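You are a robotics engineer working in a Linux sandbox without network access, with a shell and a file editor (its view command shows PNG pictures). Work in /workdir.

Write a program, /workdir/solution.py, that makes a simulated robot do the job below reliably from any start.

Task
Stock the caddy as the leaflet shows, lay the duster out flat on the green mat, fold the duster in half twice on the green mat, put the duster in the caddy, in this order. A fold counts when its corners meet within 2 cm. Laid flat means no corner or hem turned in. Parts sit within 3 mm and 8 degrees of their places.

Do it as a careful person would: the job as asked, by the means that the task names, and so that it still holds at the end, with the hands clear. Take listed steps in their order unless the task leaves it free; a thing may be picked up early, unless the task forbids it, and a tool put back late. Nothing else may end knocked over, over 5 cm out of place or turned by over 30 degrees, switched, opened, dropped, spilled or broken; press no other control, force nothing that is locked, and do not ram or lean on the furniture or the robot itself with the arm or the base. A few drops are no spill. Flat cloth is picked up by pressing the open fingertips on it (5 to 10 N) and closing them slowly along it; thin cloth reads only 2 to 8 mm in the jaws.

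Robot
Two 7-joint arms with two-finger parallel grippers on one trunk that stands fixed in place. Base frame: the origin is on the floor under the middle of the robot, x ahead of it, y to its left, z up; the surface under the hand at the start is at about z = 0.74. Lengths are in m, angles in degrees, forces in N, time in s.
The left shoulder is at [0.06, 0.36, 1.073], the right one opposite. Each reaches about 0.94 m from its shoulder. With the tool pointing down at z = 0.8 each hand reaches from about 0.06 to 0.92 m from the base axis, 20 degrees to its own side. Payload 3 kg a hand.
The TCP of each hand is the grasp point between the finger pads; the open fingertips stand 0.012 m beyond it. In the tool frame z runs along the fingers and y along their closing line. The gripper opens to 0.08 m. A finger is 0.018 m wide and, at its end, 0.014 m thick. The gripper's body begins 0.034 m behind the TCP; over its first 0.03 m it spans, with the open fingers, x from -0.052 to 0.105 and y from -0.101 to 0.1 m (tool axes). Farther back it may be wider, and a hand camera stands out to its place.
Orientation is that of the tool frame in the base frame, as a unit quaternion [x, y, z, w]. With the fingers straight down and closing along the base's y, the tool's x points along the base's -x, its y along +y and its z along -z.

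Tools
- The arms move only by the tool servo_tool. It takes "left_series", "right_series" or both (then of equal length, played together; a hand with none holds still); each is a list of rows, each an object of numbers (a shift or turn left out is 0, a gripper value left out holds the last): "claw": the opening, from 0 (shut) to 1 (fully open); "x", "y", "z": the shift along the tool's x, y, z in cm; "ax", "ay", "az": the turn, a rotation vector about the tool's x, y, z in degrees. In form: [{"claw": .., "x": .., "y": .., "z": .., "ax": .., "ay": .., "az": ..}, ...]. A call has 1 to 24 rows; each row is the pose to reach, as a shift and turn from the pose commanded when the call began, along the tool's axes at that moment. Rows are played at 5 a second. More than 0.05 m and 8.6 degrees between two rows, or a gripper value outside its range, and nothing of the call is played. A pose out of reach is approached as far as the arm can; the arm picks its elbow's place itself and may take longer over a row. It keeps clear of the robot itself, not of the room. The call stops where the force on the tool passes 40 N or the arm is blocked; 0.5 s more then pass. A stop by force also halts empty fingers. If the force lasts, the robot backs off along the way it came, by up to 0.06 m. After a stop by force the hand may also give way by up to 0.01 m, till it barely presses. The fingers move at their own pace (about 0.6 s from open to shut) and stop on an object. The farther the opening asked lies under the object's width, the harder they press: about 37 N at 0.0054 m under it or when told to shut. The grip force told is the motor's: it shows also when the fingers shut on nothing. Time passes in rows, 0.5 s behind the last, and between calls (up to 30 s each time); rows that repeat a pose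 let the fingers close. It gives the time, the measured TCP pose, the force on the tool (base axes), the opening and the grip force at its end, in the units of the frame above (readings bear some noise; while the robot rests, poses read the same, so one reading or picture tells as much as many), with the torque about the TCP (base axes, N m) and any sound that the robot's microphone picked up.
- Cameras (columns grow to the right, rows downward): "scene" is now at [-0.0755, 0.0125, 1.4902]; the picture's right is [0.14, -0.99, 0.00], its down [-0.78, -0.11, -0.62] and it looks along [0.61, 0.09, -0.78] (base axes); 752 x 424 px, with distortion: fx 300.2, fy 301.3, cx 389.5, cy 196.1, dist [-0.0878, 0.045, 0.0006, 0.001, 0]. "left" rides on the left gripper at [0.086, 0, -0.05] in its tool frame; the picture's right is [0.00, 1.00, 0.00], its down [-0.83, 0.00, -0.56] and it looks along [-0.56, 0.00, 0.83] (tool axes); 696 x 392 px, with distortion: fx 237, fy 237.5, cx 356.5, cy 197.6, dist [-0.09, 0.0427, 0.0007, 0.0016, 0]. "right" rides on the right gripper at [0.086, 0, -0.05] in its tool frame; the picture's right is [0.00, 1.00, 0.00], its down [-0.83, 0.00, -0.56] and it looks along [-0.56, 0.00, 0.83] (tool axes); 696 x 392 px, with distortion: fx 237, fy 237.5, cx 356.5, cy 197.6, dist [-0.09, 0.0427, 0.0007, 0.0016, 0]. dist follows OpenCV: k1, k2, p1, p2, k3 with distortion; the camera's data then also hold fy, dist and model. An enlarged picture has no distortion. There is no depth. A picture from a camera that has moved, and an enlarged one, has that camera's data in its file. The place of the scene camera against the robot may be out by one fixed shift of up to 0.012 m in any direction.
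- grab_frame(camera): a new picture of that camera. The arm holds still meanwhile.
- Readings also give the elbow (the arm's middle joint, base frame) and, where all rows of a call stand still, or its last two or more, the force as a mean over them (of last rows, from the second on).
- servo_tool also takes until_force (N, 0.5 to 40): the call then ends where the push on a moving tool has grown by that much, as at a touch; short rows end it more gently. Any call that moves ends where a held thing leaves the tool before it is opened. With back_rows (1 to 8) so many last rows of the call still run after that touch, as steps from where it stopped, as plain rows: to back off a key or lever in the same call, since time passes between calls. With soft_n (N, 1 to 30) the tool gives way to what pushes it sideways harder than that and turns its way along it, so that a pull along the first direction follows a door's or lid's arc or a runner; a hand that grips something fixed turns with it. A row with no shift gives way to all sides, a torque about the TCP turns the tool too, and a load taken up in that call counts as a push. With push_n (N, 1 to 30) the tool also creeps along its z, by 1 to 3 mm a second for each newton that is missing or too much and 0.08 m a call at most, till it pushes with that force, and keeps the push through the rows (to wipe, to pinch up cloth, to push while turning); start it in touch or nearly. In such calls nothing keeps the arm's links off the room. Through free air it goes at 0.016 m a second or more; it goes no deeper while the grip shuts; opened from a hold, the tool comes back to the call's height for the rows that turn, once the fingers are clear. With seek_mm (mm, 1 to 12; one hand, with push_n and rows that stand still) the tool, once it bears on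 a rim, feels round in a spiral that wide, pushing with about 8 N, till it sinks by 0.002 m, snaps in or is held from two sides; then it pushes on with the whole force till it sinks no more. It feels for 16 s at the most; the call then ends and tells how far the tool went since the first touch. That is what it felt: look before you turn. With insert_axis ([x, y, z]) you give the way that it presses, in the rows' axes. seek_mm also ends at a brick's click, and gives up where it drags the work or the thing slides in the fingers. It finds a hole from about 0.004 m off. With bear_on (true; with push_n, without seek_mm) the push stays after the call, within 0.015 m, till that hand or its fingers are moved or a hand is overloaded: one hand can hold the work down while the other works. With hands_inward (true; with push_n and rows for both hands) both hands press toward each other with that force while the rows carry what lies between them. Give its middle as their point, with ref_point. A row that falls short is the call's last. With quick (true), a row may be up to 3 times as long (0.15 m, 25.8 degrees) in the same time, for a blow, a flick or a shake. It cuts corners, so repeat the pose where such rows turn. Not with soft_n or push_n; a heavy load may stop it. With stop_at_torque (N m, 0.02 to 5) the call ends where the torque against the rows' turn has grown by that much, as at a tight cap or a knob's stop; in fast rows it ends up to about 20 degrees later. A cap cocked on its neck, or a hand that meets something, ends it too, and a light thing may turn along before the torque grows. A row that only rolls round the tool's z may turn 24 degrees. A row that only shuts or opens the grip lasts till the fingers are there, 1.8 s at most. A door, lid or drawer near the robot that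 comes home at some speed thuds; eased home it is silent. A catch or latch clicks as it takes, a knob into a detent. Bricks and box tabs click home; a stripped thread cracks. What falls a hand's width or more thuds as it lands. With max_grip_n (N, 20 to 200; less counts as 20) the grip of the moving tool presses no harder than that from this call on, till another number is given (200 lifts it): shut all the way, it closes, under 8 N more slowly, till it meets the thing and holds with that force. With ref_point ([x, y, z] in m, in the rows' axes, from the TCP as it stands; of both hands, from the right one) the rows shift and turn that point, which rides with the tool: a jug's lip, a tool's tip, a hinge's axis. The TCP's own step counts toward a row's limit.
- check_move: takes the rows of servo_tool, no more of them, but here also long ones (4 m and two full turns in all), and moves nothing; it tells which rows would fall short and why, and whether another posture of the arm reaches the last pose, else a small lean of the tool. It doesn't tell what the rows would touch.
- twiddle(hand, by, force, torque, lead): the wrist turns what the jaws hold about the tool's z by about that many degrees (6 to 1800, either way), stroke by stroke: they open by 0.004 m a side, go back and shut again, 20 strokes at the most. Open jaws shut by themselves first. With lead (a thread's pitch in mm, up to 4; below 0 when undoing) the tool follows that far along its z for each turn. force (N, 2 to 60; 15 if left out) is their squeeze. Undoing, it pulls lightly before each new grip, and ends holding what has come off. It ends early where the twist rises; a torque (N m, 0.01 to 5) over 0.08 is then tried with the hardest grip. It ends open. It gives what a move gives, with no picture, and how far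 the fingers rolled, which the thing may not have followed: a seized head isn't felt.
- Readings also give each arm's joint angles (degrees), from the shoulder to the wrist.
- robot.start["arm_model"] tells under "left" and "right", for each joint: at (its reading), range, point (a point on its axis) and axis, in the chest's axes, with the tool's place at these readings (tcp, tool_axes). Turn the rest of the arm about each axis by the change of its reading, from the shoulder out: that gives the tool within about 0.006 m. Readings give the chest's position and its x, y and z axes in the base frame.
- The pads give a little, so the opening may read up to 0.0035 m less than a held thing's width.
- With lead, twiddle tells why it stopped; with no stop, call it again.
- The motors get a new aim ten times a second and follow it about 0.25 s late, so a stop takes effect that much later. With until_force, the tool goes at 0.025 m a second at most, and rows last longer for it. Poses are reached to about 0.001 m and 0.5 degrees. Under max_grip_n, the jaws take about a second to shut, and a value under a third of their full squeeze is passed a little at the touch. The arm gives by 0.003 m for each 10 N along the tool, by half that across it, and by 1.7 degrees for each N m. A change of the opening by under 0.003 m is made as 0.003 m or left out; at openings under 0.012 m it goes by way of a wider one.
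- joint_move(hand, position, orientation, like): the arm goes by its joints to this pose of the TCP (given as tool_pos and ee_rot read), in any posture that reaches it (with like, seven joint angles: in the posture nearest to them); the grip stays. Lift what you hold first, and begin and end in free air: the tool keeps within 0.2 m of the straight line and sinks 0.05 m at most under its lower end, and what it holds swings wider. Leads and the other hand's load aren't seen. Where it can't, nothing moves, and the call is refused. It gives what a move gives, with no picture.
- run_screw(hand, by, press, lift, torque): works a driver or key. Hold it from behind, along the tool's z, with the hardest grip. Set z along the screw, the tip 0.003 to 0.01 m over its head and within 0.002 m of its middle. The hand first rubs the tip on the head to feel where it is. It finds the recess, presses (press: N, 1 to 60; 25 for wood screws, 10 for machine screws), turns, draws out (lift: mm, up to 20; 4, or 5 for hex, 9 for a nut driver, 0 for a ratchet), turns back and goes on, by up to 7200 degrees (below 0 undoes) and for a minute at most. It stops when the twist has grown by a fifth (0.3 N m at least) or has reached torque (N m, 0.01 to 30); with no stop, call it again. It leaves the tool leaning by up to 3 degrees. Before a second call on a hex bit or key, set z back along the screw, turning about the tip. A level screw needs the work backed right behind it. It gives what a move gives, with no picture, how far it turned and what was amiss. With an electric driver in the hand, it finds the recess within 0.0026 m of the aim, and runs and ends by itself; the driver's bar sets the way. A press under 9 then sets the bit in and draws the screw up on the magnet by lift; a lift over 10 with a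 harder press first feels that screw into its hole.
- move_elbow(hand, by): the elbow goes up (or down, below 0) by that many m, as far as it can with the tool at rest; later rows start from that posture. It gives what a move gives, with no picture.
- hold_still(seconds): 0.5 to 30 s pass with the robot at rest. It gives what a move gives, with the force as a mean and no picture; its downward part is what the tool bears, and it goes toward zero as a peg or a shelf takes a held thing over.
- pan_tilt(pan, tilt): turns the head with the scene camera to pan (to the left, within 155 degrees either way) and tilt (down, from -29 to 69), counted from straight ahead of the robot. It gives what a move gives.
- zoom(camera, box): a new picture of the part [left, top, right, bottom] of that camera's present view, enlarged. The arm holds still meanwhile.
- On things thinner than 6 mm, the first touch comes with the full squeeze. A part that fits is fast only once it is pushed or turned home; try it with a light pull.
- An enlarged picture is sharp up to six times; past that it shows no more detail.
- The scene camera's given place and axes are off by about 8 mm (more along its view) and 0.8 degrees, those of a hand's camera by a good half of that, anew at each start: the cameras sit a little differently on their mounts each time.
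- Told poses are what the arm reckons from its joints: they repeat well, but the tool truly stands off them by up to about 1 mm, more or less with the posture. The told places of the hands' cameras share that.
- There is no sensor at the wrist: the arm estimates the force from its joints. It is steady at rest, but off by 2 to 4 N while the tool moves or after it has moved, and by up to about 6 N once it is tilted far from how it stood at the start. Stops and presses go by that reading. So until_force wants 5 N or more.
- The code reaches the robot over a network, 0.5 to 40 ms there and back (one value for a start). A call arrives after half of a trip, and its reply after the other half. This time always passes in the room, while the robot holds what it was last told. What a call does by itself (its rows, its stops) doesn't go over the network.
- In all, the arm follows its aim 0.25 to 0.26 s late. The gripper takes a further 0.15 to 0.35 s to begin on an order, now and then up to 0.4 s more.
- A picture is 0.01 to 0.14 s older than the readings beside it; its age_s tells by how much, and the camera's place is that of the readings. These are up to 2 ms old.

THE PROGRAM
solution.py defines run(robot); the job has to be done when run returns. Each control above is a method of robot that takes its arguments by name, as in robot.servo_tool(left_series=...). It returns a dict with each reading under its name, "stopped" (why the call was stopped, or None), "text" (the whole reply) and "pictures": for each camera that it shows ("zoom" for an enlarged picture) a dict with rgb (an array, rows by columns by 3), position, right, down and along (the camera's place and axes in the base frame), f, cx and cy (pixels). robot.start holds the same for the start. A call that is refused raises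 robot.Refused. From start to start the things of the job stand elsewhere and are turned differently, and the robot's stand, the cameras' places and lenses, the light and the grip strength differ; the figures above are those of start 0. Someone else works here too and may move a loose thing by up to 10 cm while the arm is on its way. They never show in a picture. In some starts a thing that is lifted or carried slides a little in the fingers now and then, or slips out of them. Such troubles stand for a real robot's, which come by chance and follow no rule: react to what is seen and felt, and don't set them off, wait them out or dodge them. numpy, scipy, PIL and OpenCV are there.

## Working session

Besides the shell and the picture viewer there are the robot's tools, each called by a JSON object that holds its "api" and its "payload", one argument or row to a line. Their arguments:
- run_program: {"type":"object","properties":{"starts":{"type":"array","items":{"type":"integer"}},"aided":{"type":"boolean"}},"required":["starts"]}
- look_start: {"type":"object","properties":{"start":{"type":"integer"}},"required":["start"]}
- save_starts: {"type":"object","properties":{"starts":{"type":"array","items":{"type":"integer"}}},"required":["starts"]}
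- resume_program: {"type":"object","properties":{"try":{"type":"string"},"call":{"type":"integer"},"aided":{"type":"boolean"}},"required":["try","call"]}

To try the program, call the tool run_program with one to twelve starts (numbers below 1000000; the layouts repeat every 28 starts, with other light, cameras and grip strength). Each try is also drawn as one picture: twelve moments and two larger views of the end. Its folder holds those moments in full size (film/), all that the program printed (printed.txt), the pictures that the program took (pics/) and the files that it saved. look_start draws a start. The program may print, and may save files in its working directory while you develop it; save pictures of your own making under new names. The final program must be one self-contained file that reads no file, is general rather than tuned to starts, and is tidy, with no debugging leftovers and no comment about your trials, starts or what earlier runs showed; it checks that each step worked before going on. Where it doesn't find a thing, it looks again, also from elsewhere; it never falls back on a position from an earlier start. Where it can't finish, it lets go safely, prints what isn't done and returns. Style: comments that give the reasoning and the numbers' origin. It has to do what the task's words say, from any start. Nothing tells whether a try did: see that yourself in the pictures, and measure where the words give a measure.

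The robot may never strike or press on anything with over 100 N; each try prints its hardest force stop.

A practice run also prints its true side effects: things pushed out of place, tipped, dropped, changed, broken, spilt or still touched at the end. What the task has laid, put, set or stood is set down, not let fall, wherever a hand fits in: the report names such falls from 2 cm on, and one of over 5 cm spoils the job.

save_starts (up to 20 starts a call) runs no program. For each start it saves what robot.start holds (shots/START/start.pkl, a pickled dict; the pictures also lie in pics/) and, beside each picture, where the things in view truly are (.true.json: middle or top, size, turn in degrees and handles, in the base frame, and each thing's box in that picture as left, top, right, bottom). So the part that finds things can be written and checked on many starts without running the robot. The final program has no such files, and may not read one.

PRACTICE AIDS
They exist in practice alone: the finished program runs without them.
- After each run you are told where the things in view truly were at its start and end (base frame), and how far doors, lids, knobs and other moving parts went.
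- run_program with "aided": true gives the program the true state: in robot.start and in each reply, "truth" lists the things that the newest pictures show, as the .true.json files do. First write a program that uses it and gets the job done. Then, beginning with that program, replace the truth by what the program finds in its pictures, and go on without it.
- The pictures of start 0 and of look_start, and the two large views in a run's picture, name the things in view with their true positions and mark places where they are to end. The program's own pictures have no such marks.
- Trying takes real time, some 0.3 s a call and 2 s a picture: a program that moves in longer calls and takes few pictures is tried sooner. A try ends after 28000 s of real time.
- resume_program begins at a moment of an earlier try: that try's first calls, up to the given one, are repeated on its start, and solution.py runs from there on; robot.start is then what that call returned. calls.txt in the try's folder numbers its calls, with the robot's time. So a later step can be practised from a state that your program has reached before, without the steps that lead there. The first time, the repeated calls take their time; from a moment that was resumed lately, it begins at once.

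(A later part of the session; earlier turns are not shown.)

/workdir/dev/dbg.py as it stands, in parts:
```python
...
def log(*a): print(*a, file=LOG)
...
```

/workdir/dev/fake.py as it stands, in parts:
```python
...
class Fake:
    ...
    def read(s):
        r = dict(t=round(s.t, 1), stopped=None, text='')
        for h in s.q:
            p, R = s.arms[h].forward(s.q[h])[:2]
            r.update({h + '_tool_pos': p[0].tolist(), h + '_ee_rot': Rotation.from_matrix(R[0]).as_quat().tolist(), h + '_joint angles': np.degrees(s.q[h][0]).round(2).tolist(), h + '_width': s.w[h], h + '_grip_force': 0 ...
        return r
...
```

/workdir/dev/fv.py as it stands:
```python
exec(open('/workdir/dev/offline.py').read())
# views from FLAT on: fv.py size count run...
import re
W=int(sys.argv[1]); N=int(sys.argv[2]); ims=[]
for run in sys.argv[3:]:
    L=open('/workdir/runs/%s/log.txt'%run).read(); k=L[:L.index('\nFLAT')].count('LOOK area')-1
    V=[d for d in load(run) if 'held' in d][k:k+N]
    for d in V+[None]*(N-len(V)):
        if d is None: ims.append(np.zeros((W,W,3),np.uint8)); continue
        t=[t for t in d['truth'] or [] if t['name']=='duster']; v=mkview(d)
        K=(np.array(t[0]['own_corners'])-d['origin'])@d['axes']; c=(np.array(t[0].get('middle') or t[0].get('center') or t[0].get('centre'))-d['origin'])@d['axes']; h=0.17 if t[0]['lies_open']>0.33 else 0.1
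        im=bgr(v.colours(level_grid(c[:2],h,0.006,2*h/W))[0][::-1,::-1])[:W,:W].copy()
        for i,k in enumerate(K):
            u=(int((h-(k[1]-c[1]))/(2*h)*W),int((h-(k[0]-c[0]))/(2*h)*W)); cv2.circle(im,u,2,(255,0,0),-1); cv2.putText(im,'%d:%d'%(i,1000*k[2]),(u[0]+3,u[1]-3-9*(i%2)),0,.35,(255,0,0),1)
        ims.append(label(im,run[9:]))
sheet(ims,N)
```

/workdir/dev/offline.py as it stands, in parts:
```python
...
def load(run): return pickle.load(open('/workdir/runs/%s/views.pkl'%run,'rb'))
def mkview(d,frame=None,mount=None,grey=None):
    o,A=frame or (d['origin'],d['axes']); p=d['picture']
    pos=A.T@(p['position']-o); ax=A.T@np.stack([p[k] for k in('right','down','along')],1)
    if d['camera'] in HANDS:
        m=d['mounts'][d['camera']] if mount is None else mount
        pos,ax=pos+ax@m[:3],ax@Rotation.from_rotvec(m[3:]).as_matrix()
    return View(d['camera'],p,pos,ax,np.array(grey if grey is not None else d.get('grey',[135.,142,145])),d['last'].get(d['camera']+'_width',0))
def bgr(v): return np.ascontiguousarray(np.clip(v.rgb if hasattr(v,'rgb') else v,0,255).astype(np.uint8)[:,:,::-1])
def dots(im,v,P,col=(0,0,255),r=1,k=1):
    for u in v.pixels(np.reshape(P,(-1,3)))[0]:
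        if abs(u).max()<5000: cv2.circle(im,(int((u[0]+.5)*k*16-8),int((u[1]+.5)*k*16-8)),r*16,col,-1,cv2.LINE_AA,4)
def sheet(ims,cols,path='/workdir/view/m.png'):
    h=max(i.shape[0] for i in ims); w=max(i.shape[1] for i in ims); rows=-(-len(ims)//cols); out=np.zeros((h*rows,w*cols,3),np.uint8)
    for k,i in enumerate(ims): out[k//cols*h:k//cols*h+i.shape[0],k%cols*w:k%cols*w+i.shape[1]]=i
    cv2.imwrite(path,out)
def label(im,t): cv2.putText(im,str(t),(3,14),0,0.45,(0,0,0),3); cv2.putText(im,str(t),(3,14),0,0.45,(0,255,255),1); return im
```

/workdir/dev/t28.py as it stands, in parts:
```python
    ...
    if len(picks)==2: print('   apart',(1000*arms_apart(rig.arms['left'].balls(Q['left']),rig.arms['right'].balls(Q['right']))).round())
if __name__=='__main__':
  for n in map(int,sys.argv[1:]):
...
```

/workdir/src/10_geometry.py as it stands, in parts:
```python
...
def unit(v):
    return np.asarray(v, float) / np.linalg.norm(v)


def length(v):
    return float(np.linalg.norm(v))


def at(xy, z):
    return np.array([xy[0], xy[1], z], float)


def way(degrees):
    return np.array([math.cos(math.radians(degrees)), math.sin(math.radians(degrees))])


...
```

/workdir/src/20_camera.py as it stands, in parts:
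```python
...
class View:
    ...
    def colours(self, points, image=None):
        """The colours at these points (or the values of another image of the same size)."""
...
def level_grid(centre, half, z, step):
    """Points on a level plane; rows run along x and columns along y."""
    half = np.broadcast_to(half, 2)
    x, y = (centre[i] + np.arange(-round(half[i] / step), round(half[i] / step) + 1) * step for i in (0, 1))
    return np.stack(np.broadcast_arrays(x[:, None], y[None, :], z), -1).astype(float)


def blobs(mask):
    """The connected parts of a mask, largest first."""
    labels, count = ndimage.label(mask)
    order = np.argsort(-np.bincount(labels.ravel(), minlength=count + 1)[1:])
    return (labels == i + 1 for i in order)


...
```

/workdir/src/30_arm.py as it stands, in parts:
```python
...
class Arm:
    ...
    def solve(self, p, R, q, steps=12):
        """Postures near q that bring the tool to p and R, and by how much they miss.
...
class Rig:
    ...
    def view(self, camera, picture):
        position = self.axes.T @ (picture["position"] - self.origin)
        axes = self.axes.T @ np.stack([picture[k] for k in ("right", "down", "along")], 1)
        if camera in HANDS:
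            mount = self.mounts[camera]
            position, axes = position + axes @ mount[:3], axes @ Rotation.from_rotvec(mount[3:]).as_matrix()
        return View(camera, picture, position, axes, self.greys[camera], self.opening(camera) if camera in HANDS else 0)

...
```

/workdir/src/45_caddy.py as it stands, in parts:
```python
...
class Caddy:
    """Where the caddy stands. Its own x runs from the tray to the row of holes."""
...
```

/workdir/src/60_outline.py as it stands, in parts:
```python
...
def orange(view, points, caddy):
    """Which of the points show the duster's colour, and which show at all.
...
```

```bash
cd /workdir && python3 dev/fv.py 330 5 085_start42 085_start44 085_start47 085_start54; for n in 42 44 47 54 31 34; do echo == $n; grep -B3 -A8 -m1 "^FLAT" runs/085_start$n/log.txt | cut -c1-190; done
```

```text
== 42
        truth open 0.98 top 0.014 [[143, -107, 3], [144, 145, 3], [-82, 169, 3], [-111, -77, 9]] gaps [252, 356, 227, 255, 337, 247]
 455.8 call 185 LOOK area 1.030 mid [25. 25.] sides [261. 256. 244. 259.] short [3. 4. 7. 6.] real 595
        truth open 0.98 top 0.014 [[139, -113, 3], [137, 139, 3], [-85, 165, 3], [-116, -85, 9]] gaps [252, 357, 223, 255, 337, 252]
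FLAT 185
        plan fold [(12, [-1.0, 0.1], 0.1, -3.5), (11, [-1.0, 0.1], 0.1, -2.2), (13, [-1.0, 0.1], 0.1, -1.9)]
        pinch left True w 6.4 z 15.8 F [0. 1. 8.] open 44
        pinch right True w 1.9 z 15.7 F [1. 1. 3.] open 44
 492.3 call 200 take True [('left', [35.0, 131.0], 'tip', 6.3), ('right', [15.0, -78.0], 'tip', 1.9)]
        let go span 0.212 [('left', 1.8, [-22.0, 137.0, 49.0]), ('right', 2.0, [-41.0, -75.0, 49.0])]
 522.2 call 213 LOOK area 0.548 mid [10. 25.] sides [138. 266. 124. 261.] short [ 3. 13.  4.  1.] real 689
        truth open 0.53 top 0.016 [[43, -110, 3], [64, 142, 4], [73, 156, 5], [70, -97, 3]] gaps [253, 267, 16, 29, 239, 253]
FOLD1 213 [-0.9957  0.0928]
== 44
        iron
 699.6 call 290 LOOK area 1.039 mid [ 5. 11.] sides [254. 253. 253. 258.] short [2. 1. 0. 2.] real 887
        truth open 0.98 top 0.014 [[-94, 161, 4], [154, 105, 13], [104, -138, 5], [-145, -88, 3]] gaps [254, 358, 248, 254, 356, 253]
FLAT 290
        plan fold [(6, [1.0, -0.2], 0.1, -3.7), (5, [1.0, -0.2], 0.1, -2.5), (4, [1.0, -0.2], 2.0, -4.1)]
        pinch right True w 1.9 z 15.6 F [-1. -1.  2.] open 44
        pinch left True w 2.1 z 15.7 F [-0. -1.  3.] open 44
 730.4 call 304 take True [('right', [-16.0, -91.0], 'tip', 1.9), ('left', [28.0, 113.0], 'tip', 2.1)]
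        let go span 0.211 [('right', 1.9, [39.0, -104.0, 49.0]), ('left', 2.1, [84.0, 102.0, 49.0])]
 758.2 call 317 LOOK area 0.525 mid [37. 14.] sides [119. 255. 133. 262.] short [2. 1. 3. 7.] real 969
        truth open 0.51 top 0.018 [[11, 152, 3], [45, 151, 3], [-53, -85, 3], [-56, -93, 3]] gaps [34, 245, 255, 253, 264, 8]
FOLD1 317 [ 0.9771 -0.2129]
== 47
        iron
 467.7 call 197 LOOK area 1.016 mid [-8. -0.] sides [255. 253. 248. 252.] short [5. 4. 1. 4.] real 581
        truth open 0.97 top 0.008 [[-148, 101, 7], [-108, -148, 3], [142, -94, 3], [89, 155, 3]] gaps [252, 349, 256, 242, 361, 254]
FLAT 197
        plan fold [(12, [-1.0, -0.2], 0.1, -2.7), (14, [-1.0, -0.2], 0.1, -2.4), (6, [1.0, 0.2], 0.1, -2.1)]
        pinch left True w 2.2 z 15.3 F [ 0. -1.  1.] open 44
        pinch right True w 2.0 z 15.6 F [2. 1. 3.] open 44
 516.4 call 215 take True [('left', [-28.0, 100.0], 'tip', 2.2), ('right', [12.0, -102.0], 'tip', 2.0)]
        let go span 0.208 [('left', 2.2, [-51.0, 97.0, 49.0]), ('right', 2.0, [-9.0, -107.0, 49.0])]
 542.2 call 227 LOOK area 0.544 mid [5. 6.] sides [124. 263. 137. 259.] short [0. 2. 9. 1.] real 679
        truth open 0.53 top 0.015 [[14, 143, 3], [91, -96, 5], [93, -108, 3], [45, 141, 3]] gaps [251, 263, 12, 31, 241, 253]
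FOLD1 227 [-0.9808 -0.1951]
== 54
        iron
 383.2 call 171 LOOK area 1.031 mid [ 8. 11.] sides [256. 252. 253. 253.] short [4. 3. 2. 3.] real 595
        truth open 0.98 top 0.017 [[102, -143, 4], [157, 104, 4], [-89, 162, 3], [-136, -78, 17]] gaps [253, 359, 252, 247, 345, 244]
FLAT 171
        plan fold [(6, [1.0, -0.2], 0.1, -3.8), (4, [1.0, -0.2], 1.5, -4.1), (5, [1.0, -0.2], 0.1, -2.5)]
        pinch right True w 2.1 z 15.2 F [-3.  1.  3.] open 44
        pinch left True w 2.1 z 15.6 F [-0.  2.  5.] open 44
 431.8 call 188 take True [('right', [-14.0, -90.0], 'tip', 2.1), ('left', [32.0, 111.0], 'tip', 2.1)]
        let go span 0.207 [('right', 2.1, [42.0, -104.0, 48.0]), ('left', 2.1, [87.0, 99.0, 48.0])]
 459.5 call 201 LOOK area 0.550 mid [29. -0.] sides [140. 263. 121. 268.] short [15.  7.  0.  5.] real 699
        truth open 0.53 top 0.017 [[-29, -130, 3], [-11, 124, 3], [-7, 143, 3], [-52, -101, 16]] gaps [254, 273, 19, 39, 229, 248]
FOLD1 201 [ 0.9751 -0.2216]
== 31
        iron
 508.4 call 212 LOOK area 1.035 mid [ 7. -4.] sides [253. 254. 257. 252.] short [2. 2. 3. 3.] real 626
        truth open 0.98 top 0.011 [[112, -147, 4], [-138, -105, 11], [-91, 144, 4], [157, 97, 3]] gaps [253, 355, 253, 248, 357, 252]
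FLAT 212
        plan fold [(7, [1.0, -0.2], 0.1, -2.1), (6, [1.0, -0.2], 2.8, -3.7), (5, [1.0, -0.2], 2.2, -2.5)]
        pinch right True w 1.9 z 15.6 F [ 1. -1.  5.] open 44
   call 223 servo_tool | stopped in row 1 (left hand): the force on the tool passed its limit at 40 N (the readings are from after the stop); the commanded pose is now the mea [('left', [26.
        pinch left True w 1.9 z 16.1 F [0. 0. 1.] open 44
 539.0 call 224 take True [('right', [-12.0, -106.0], 'tip', 1.9), ('left', [27.0, 97.0], 'tip', 1.9)]
        let go span 0.208 [('right', 1.9, [43.0, -118.0, 49.0]), ('left', 1.9, [83.0, 86.0, 49.0])]
 562.7 call 235 LOOK area 0.529 mid [22. -8.] sides [127. 256. 129. 258.] short [3. 0. 1. 2.] real 695
        truth open 0.5 top 0.013 [[-60, -119, 3], [-61, -119, 13], [-13, 128, 8], [-11, 127, 7]] gaps [10, 251, 251, 251, 251, 2]
== 34
        truth open 0.99 top 0.013 [[-146, -94, 3], [-79, 152, 13], [159, 78, 3], [101, -159, 7]] gaps [254, 350, 250, 255, 359, 244]
 494.2 call 208 LOOK area 1.034 mid [ 3. -3.] sides [259. 252. 253. 255.] short [2. 1. 5. 5.] real 683
        truth open 0.98 top 0.013 [[-151, -94, 3], [-83, 151, 13], [155, 78, 3], [96, -159, 7]] gaps [254, 351, 250, 255, 358, 244]
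FLAT 208
        plan fold [(6, [1.0, -0.2], 0.1, -3.7), (4, [1.0, -0.2], 1.1, -4.0), (5, [1.0, -0.2], 0.1, -2.4)]
   call 220 servo_tool | stopped in row 4 (right hand): the force on the tool passed its limit at 40 N (the readings are from after the stop); the commanded pose is now the me [('right', [-2
        pinch right True w 1.8 z 15.7 F [-1.  0.  0.] open 44
        pinch left True w 1.8 z 15.6 F [-1. -1.  7.] open 44
 537.8 call 226 take True [('right', [-21.0, -103.0], 'tip', 1.8), ('left', [26.0, 98.0], 'tip', 1.8)]
        let go span 0.208 [('right', 1.8, [34.0, -117.0, 48.0]), ('left', 1.8, [82.0, 85.0, 48.0])]
 565.5 call 239 LOOK area 0.527 mid [ 23. -10.] sides [130. 256. 127. 257.] short [2. 1. 2. 5.] real 769
        truth open 0.51 top 0.016 [[-69, -117, 5], [-5, 128, 15], [-9, 121, 7], [-67, -121, 3]] gaps [253, 245, 11, 4, 256, 248]
```

View /workdir/view/m.png

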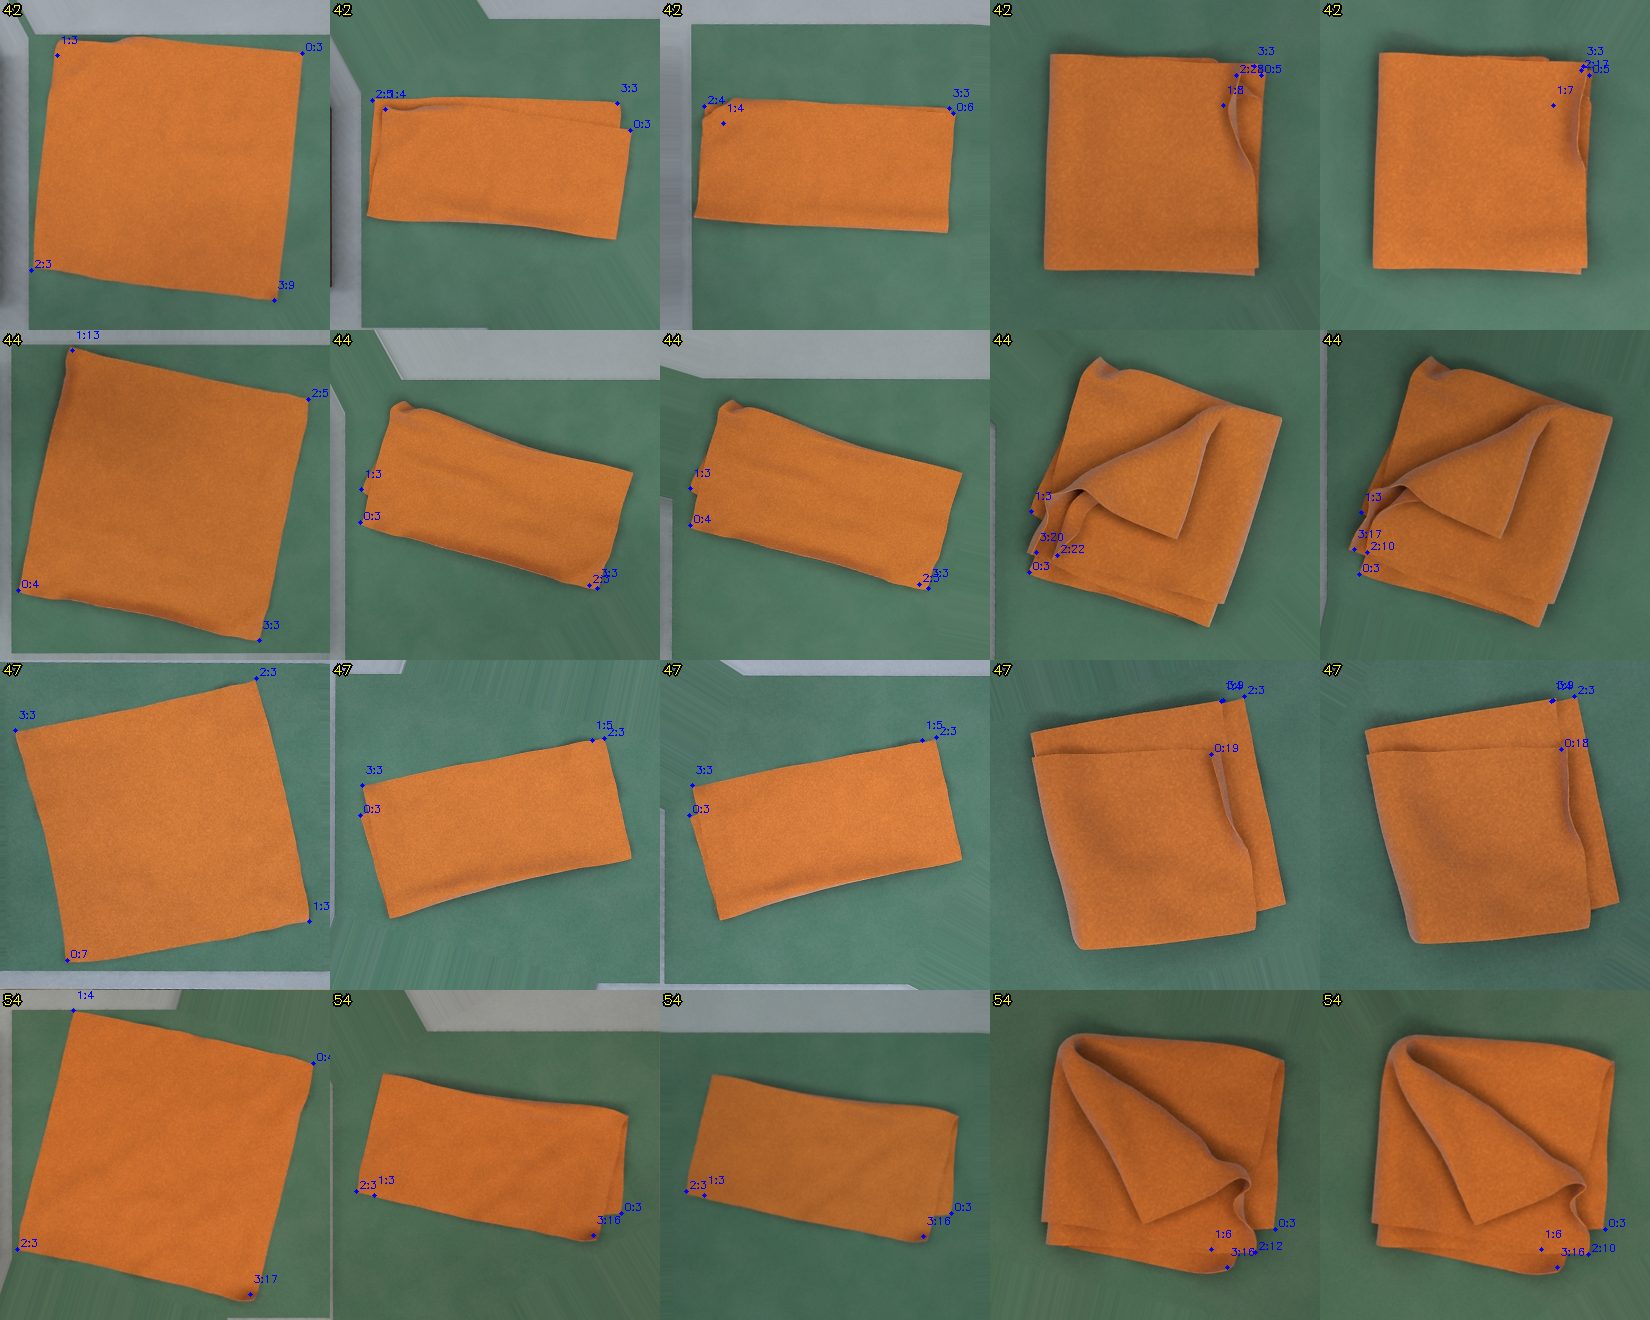

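```bash
cd /workdir && cat > dev/cu.py <<'EOF'
exec(open('/workdir/dev/offline.py').read())
import glob
ims=[]; word=sys.argv[1]
for run in sys.argv[2:]:
    for d in load(run):
        if 'creases' in d and word in d['tag']:
            v=mkview(d); t=[t for t in d['truth'] if t['name']=='duster']
            im=bgr(v); k=330/im.shape[1]; im=cv2.resize(im,None,fx=k,fy=k,interpolation=cv2.INTER_AREA)
            g=''
            if t:
                K=(np.array(t[0]['own_corners'])-d['origin'])@d['axes']; dots(im,v,K,(255,0,0),2,k); g=int(1000*np.linalg.norm(K[:,None]-K,axis=2).max())
            ims.append(label(im,'%s %s gap %s'%(run[9:],d['tag'],g)))
print(len(ims),v.rgb.shape); sheet(ims,5)
EOF
python3 dev/cu.py oblique $(cd runs; ls -d 085_start*)
```

```text
25 (390, 696, 3)
```

View /workdir/view/m.png

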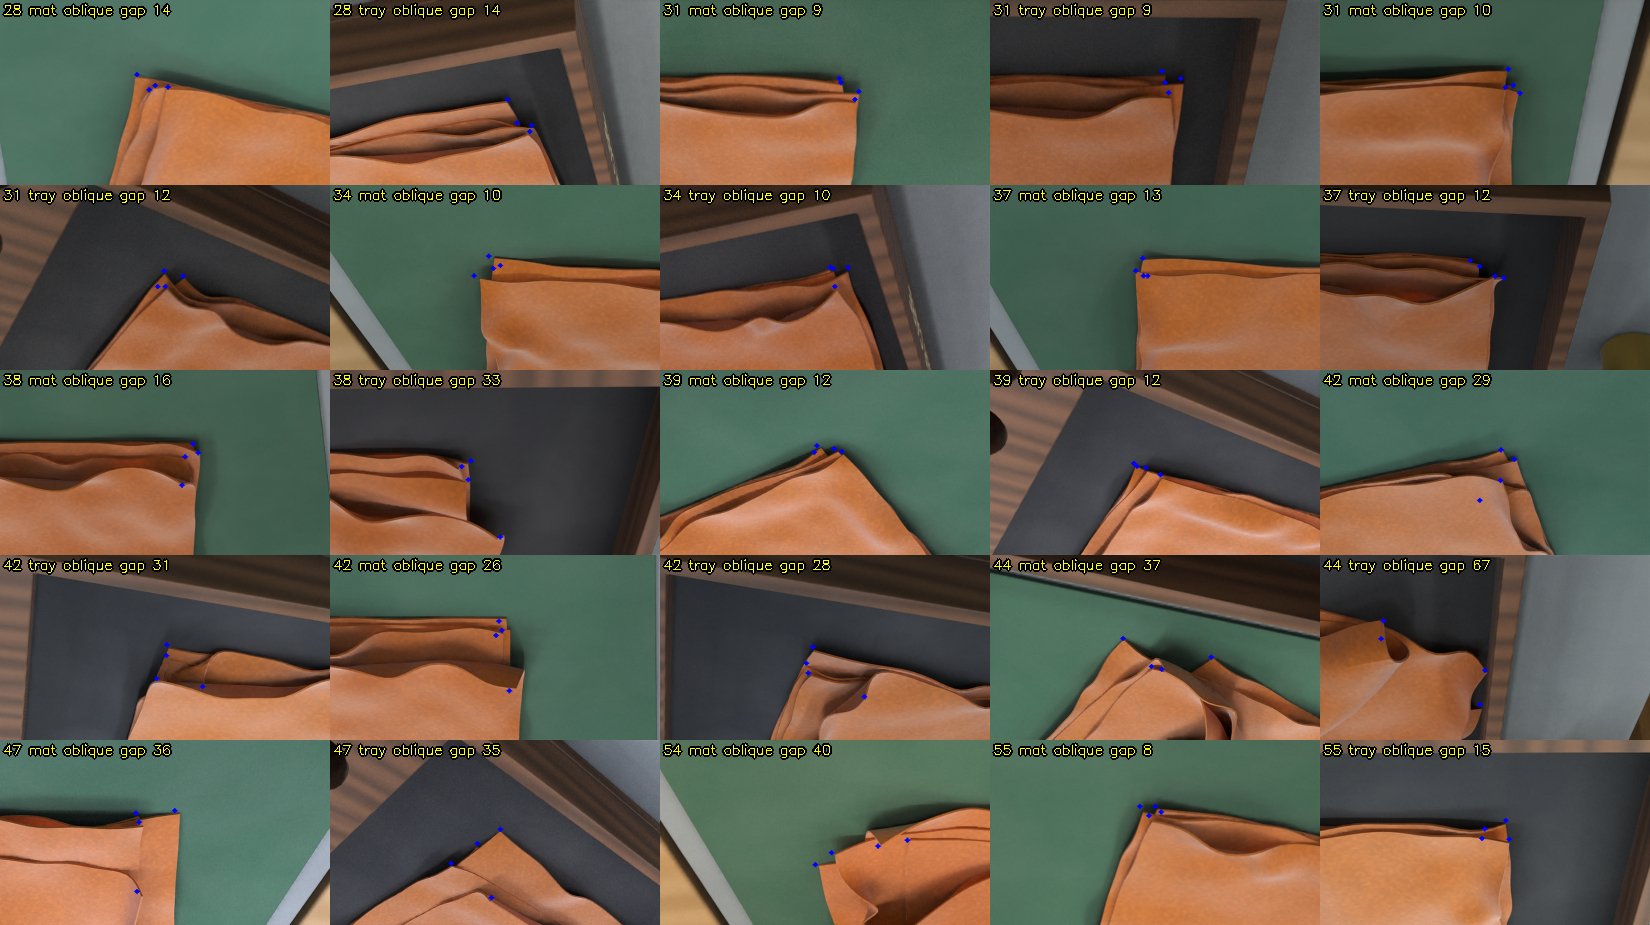

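```bash
cd /workdir && cat > dev/ed.py <<'EOF'
exec(open('/workdir/dev/offline.py').read())
import glob
def top_layer(view, corner, u, v, z, caddy, K=6.0):
    step = 0.0004
    local = level_grid([0.02, 0.02], 0.045, 0, step)[..., :2]
    grid = np.concatenate([corner + local @ np.array([u, v]), np.full(local.shape[:2] + (1,), z)], -1)
    rgb, seen = view.colours(grid)
    cloth = ndimage.binary_opening(orange(view, grid, caddy)[0], iterations=2)
    light = np.log(rgb + 8)
    g = np.sqrt(sum(ndimage.gaussian_gradient_magnitude(light[..., i], 1.3) ** 2 for i in range(3)))
    g = g - ndimage.grey_opening(g, 11) * 0.8
    noise = np.median(g[cloth])
    smooth = cloth & ~ndimage.binary_dilation(g > K * noise, iterations=2)
    labels = ndimage.label(smooth)[0]
    deep = labels[(local.min(-1) > 0.04) & seen]; deep = deep[deep > 0]
    top = labels == (np.bincount(deep).argmax() if len(deep) else -1)
    top = ndimage.binary_dilation(top, iterations=4, mask=cloth)
    s = local.sum(-1)
    tip = lambda m: local[m][np.argmin(s[m])] if m.any() else np.array([0.06, 0.06])
    return rgb, g / noise, top, cloth, tip(top), tip(cloth), local, noise
if __name__ == '__main__':
  ims=[]; word=sys.argv[1]; K_=float(sys.argv[2])
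  for run in sys.argv[3:]:
    for d in load(run):
        if 'creases' in d and word in d['tag']:
            vw=mkview(d); t=[t for t in d['truth'] if t['name']=='duster']; u,v,c=d['creases']
            K=(np.array(t[0]['own_corners'])-d['origin'])@d['axes']; gap=int(1000*np.linalg.norm(K[:,None]-K,axis=2).max())
            z=0.007 if 'tray' in d['tag'] else 0.003
            rgb,g,top,cloth,a,b,local,noise=top_layer(vw,c,u,v,z,Caddy([0.01,0.306],0),K_)
            im=bgr(rgb); e=np.clip(g*20,0,255).astype(np.uint8)[...,None].repeat(3,2); e[top]=e[top]//2+np.uint8([0,70,0]); e[~cloth]=e[~cloth]//2+np.uint8([70,0,0])
            px=lambda p:(int((p[1]-local[0,0,1])/0.0004),int((p[0]-local[0,0,0])/0.0004))
            for k in K:
                r=k-vw.position; q=vw.position+r*(z-vw.position[2])/r[2]; cv2.circle(im,px(np.linalg.solve(np.array([u,v]).T,q[:2]-c)),2,(255,0,0),-1)
            cv2.circle(e,px(a),4,(0,0,255),1); cv2.circle(e,px(b),3,(0,255,255),1)
            r=vw.position-at(c,z); el=np.degrees(np.arcsin(r[2]/length(r)))
            ims.append(label(np.hstack([im,e]),'%s %s gap %s est %d el %d n %.4f'%(run[9:],d['tag'][:4],gap,1000*length(a-b),el,noise)))
  sheet(ims,4)
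EOF
python3 dev/ed.py oblique 5 $(cd runs; ls -d 085_start*)
```

```text
(no output)
```

View /workdir/view/m.png

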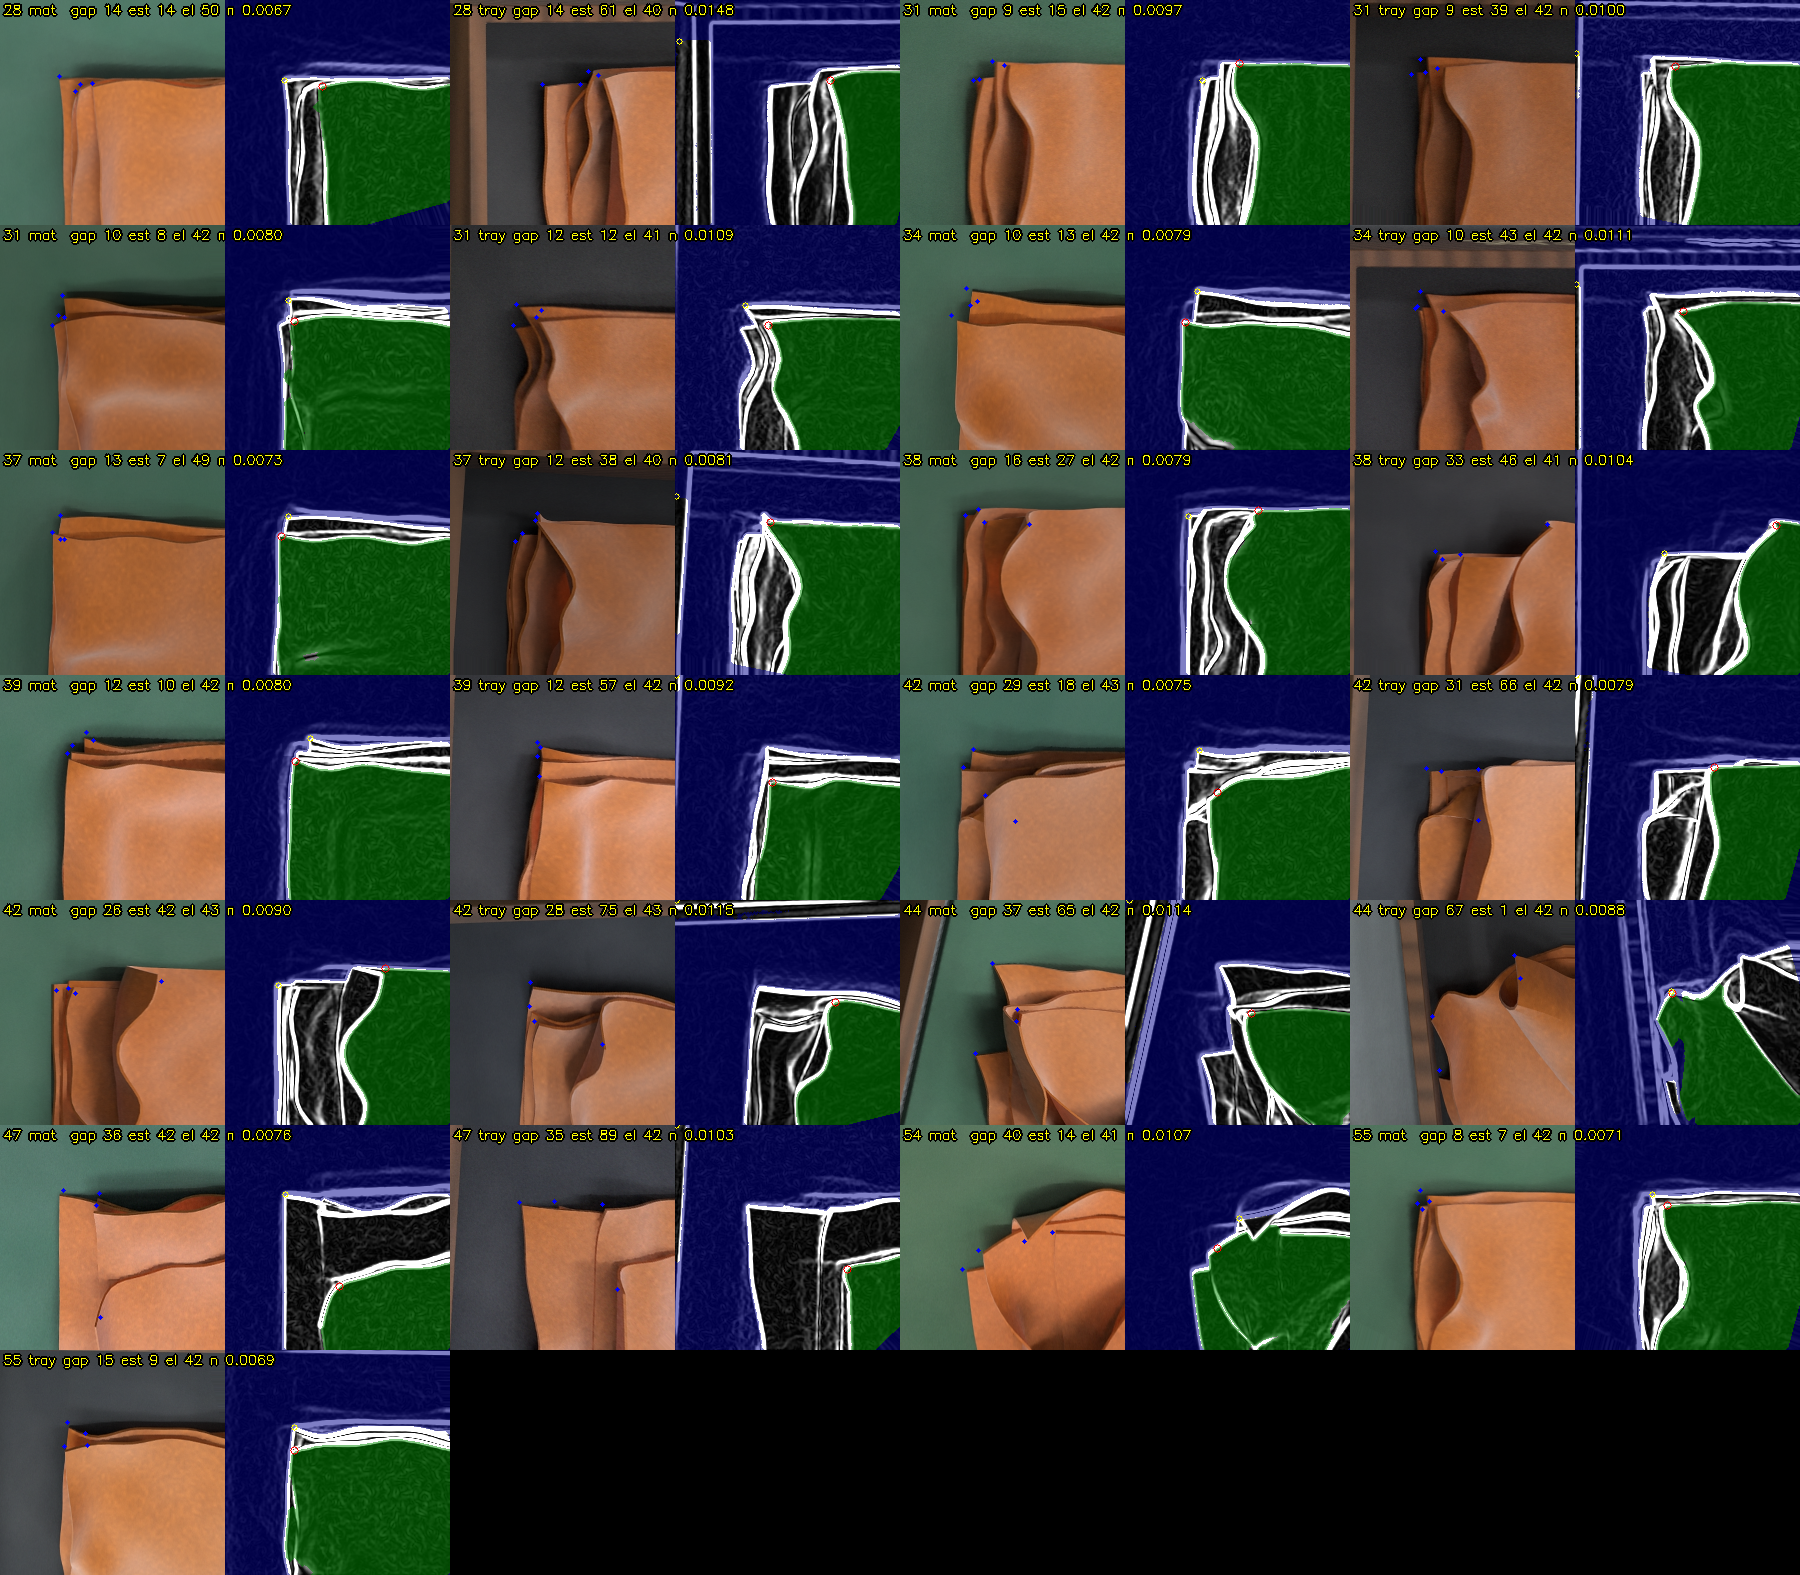

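```bash
cd /workdir && cat > dev/ed2.py <<'EOF'
exec(open('/workdir/dev/offline.py').read())
import glob
def layers(view, corner, axes, z, caddy, K=5.0):
    local = level_grid([0.02, 0.02], 0.045, 0, 0.0004)[..., :2]
    grid = np.concatenate([corner + local @ axes, np.full(local.shape[:2] + (1,), z)], -1)
    rgb, seen = view.colours(grid)
    cloth = next(blobs(ndimage.binary_opening(orange(view, grid, caddy)[0], iterations=2)))
    g = np.linalg.norm([ndimage.gaussian_gradient_magnitude(np.log(rgb[..., i] + 8), 1.3) for i in range(3)], axis=0)
    g = g - ndimage.grey_opening(g, 11) * 0.8
    noise = np.median(g[cloth])
    labels = ndimage.label(cloth & ~ndimage.binary_dilation(g > K * noise, iterations=2))[0]
    deep = labels[(local.min(-1) > 0.04) & (labels > 0)]
    top = ndimage.binary_dilation(labels == (np.bincount(deep).argmax() if len(deep) else -1), iterations=4, mask=cloth)
    tip = lambda m, a: grid[m][np.argmin(local[m] @ way(a))] if m.any() else grid[-1, -1]
    return rgb, g / noise, top, cloth, tip(top, 45), [tip(cloth, a) for a in (25, 45, 65)], grid
def ray_meet(a, p, b, q):
    u, v = unit(p - a), unit(q - b); s, t = np.linalg.lstsq(np.c_[u, -v], b - a, rcond=None)[0]
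    return (a + s * u + b + t * v) / 2, length(a + s * u - b - t * v)
if __name__ == '__main__':
  ims=[]; K_=float(sys.argv[1])
  for run in sys.argv[2:]:
    V=load(run)
    for i,d in enumerate(V):
        if 'creases' in d and 'oblique' in d['tag']:
            vw=mkview(d); t=[t for t in d['truth'] if t['name']=='duster']; u,v,c=d['creases']; vd=mkview([x for x in V[:i] if 'held' in x][-1])
            K=(np.array(t[0]['own_corners'])-d['origin'])@d['axes']; gap=int(1000*np.linalg.norm(K[:,None]-K,axis=2).max())
            z=0.007 if 'tray' in d['tag'] else 0.003; A=np.array([u,v]); C=Caddy([0.01,0.306],0)
            o=layers(vw,c,A,z,C,K_); w=layers(vd,c,A,z,C,K_); P,miss=ray_meet(vw.position,o[4],vd.position,w[4])
            eo=max(length(o[4]-b) for b in o[5]); ew=max(length(w[4]-b) for b in w[5]); e3=max(length(P-b) for b in o[5])
            print(run[9:],d['tag'][:4].ljust(4),'gap %2d | obl %2d down %2d 3d %2d z %2d miss %2d true ztop %d'%(gap,1000*eo,1000*ew,1000*e3,1000*(P[2]-z),1000*miss,1000*(K[:,2].max()-z)))
            rgb,g,top,cloth,a,bs,grid=w
            im=bgr(rgb); e=np.clip(g*20,0,255).astype(np.uint8)[...,None].repeat(3,2); e[top]=e[top]//2+np.uint8([0,70,0]); e[~cloth]=e[~cloth]//2+np.uint8([70,0,0])
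            px=lambda p:tuple(int((x+0.025)/0.0004) for x in np.linalg.solve(A.T,p[:2]-c)[::-1])
            for k in K: cv2.circle(im,px(k),2,(255,0,0),-1)
            cv2.circle(e,px(a),4,(0,0,255),1); [cv2.circle(e,px(b),3,(0,255,255),1) for b in bs]
            ims.append(label(np.hstack([im,e]),'%s %s gap %s'%(run[9:],d['tag'][:4],gap)))
  sheet(ims,4)
EOF
python3 dev/ed2.py 4 $(cd runs; ls -d 085_start*)
```

```text
28 mat  gap 14 | obl 15 down 12 3d 16 z  9 miss  1 true ztop 10
28 tray gap 14 | obl 27 down 14 3d 17 z 14 miss  1 true ztop 12
31 mat  gap  9 | obl 17 down  7 3d 11 z  9 miss  3 true ztop 7
31 tray gap  9 | obl 13 down  4 3d 11 z  9 miss  2 true ztop 9
31 mat  gap 10 | obl  9 down  7 3d 10 z  9 miss  0 true ztop 7
31 tray gap 12 | obl 12 down  2 3d 10 z  9 miss  1 true ztop 8
34 mat  gap 10 | obl 13 down  8 3d 10 z  5 miss  1 true ztop 4
34 tray gap 10 | obl 15 down  3 3d 12 z 11 miss  1 true ztop 10
37 mat  gap 13 | obl  7 down  6 3d 13 z  9 miss  4 true ztop 5
37 tray gap 12 | obl 14 down  5 3d 12 z  7 miss  3 true ztop 7
38 mat  gap 16 | obl 27 down  9 3d 16 z 13 miss  4 true ztop 15
38 tray gap 33 | obl 49 down 35 3d 29 z 29 miss 18 true ztop 14
39 mat  gap 12 | obl 10 down  3 3d  9 z  5 miss  3 true ztop 3
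39 tray gap 12 | obl 15 down  6 3d 14 z  9 miss  2 true ztop 6
42 mat  gap 29 | obl 19 down  6 3d 18 z 16 miss  0 true ztop 14
42 tray gap 31 | obl 24 down  2 3d 20 z 19 miss  1 true ztop 17
42 mat  gap 26 | obl 43 down 22 3d 29 z 13 miss  0 true ztop 18
42 tray gap 28 | obl 31 down 22 3d 25 z 10 miss  9 true ztop 18
44 mat  gap 37 | obl 22 down 59 3d 45 z -9 miss 35 true ztop 14
44 tray gap 67 | obl 34 down 38 3d 34 z  4 miss  3 true ztop 13
47 mat  gap 36 | obl 42 down  1 3d 30 z 27 miss 14 true ztop 15
47 tray gap 35 | obl 48 down  2 3d 30 z 28 miss  6 true ztop 14
54 mat  gap 40 | obl 15 down 57 3d 52 z -26 miss  4 true ztop 13
55 mat  gap  8 | obl  8 down  6 3d  8 z  7 miss  4 true ztop 7
55 tray gap 15 | obl  9 down  2 3d  9 z  9 miss  0 true ztop 8
```

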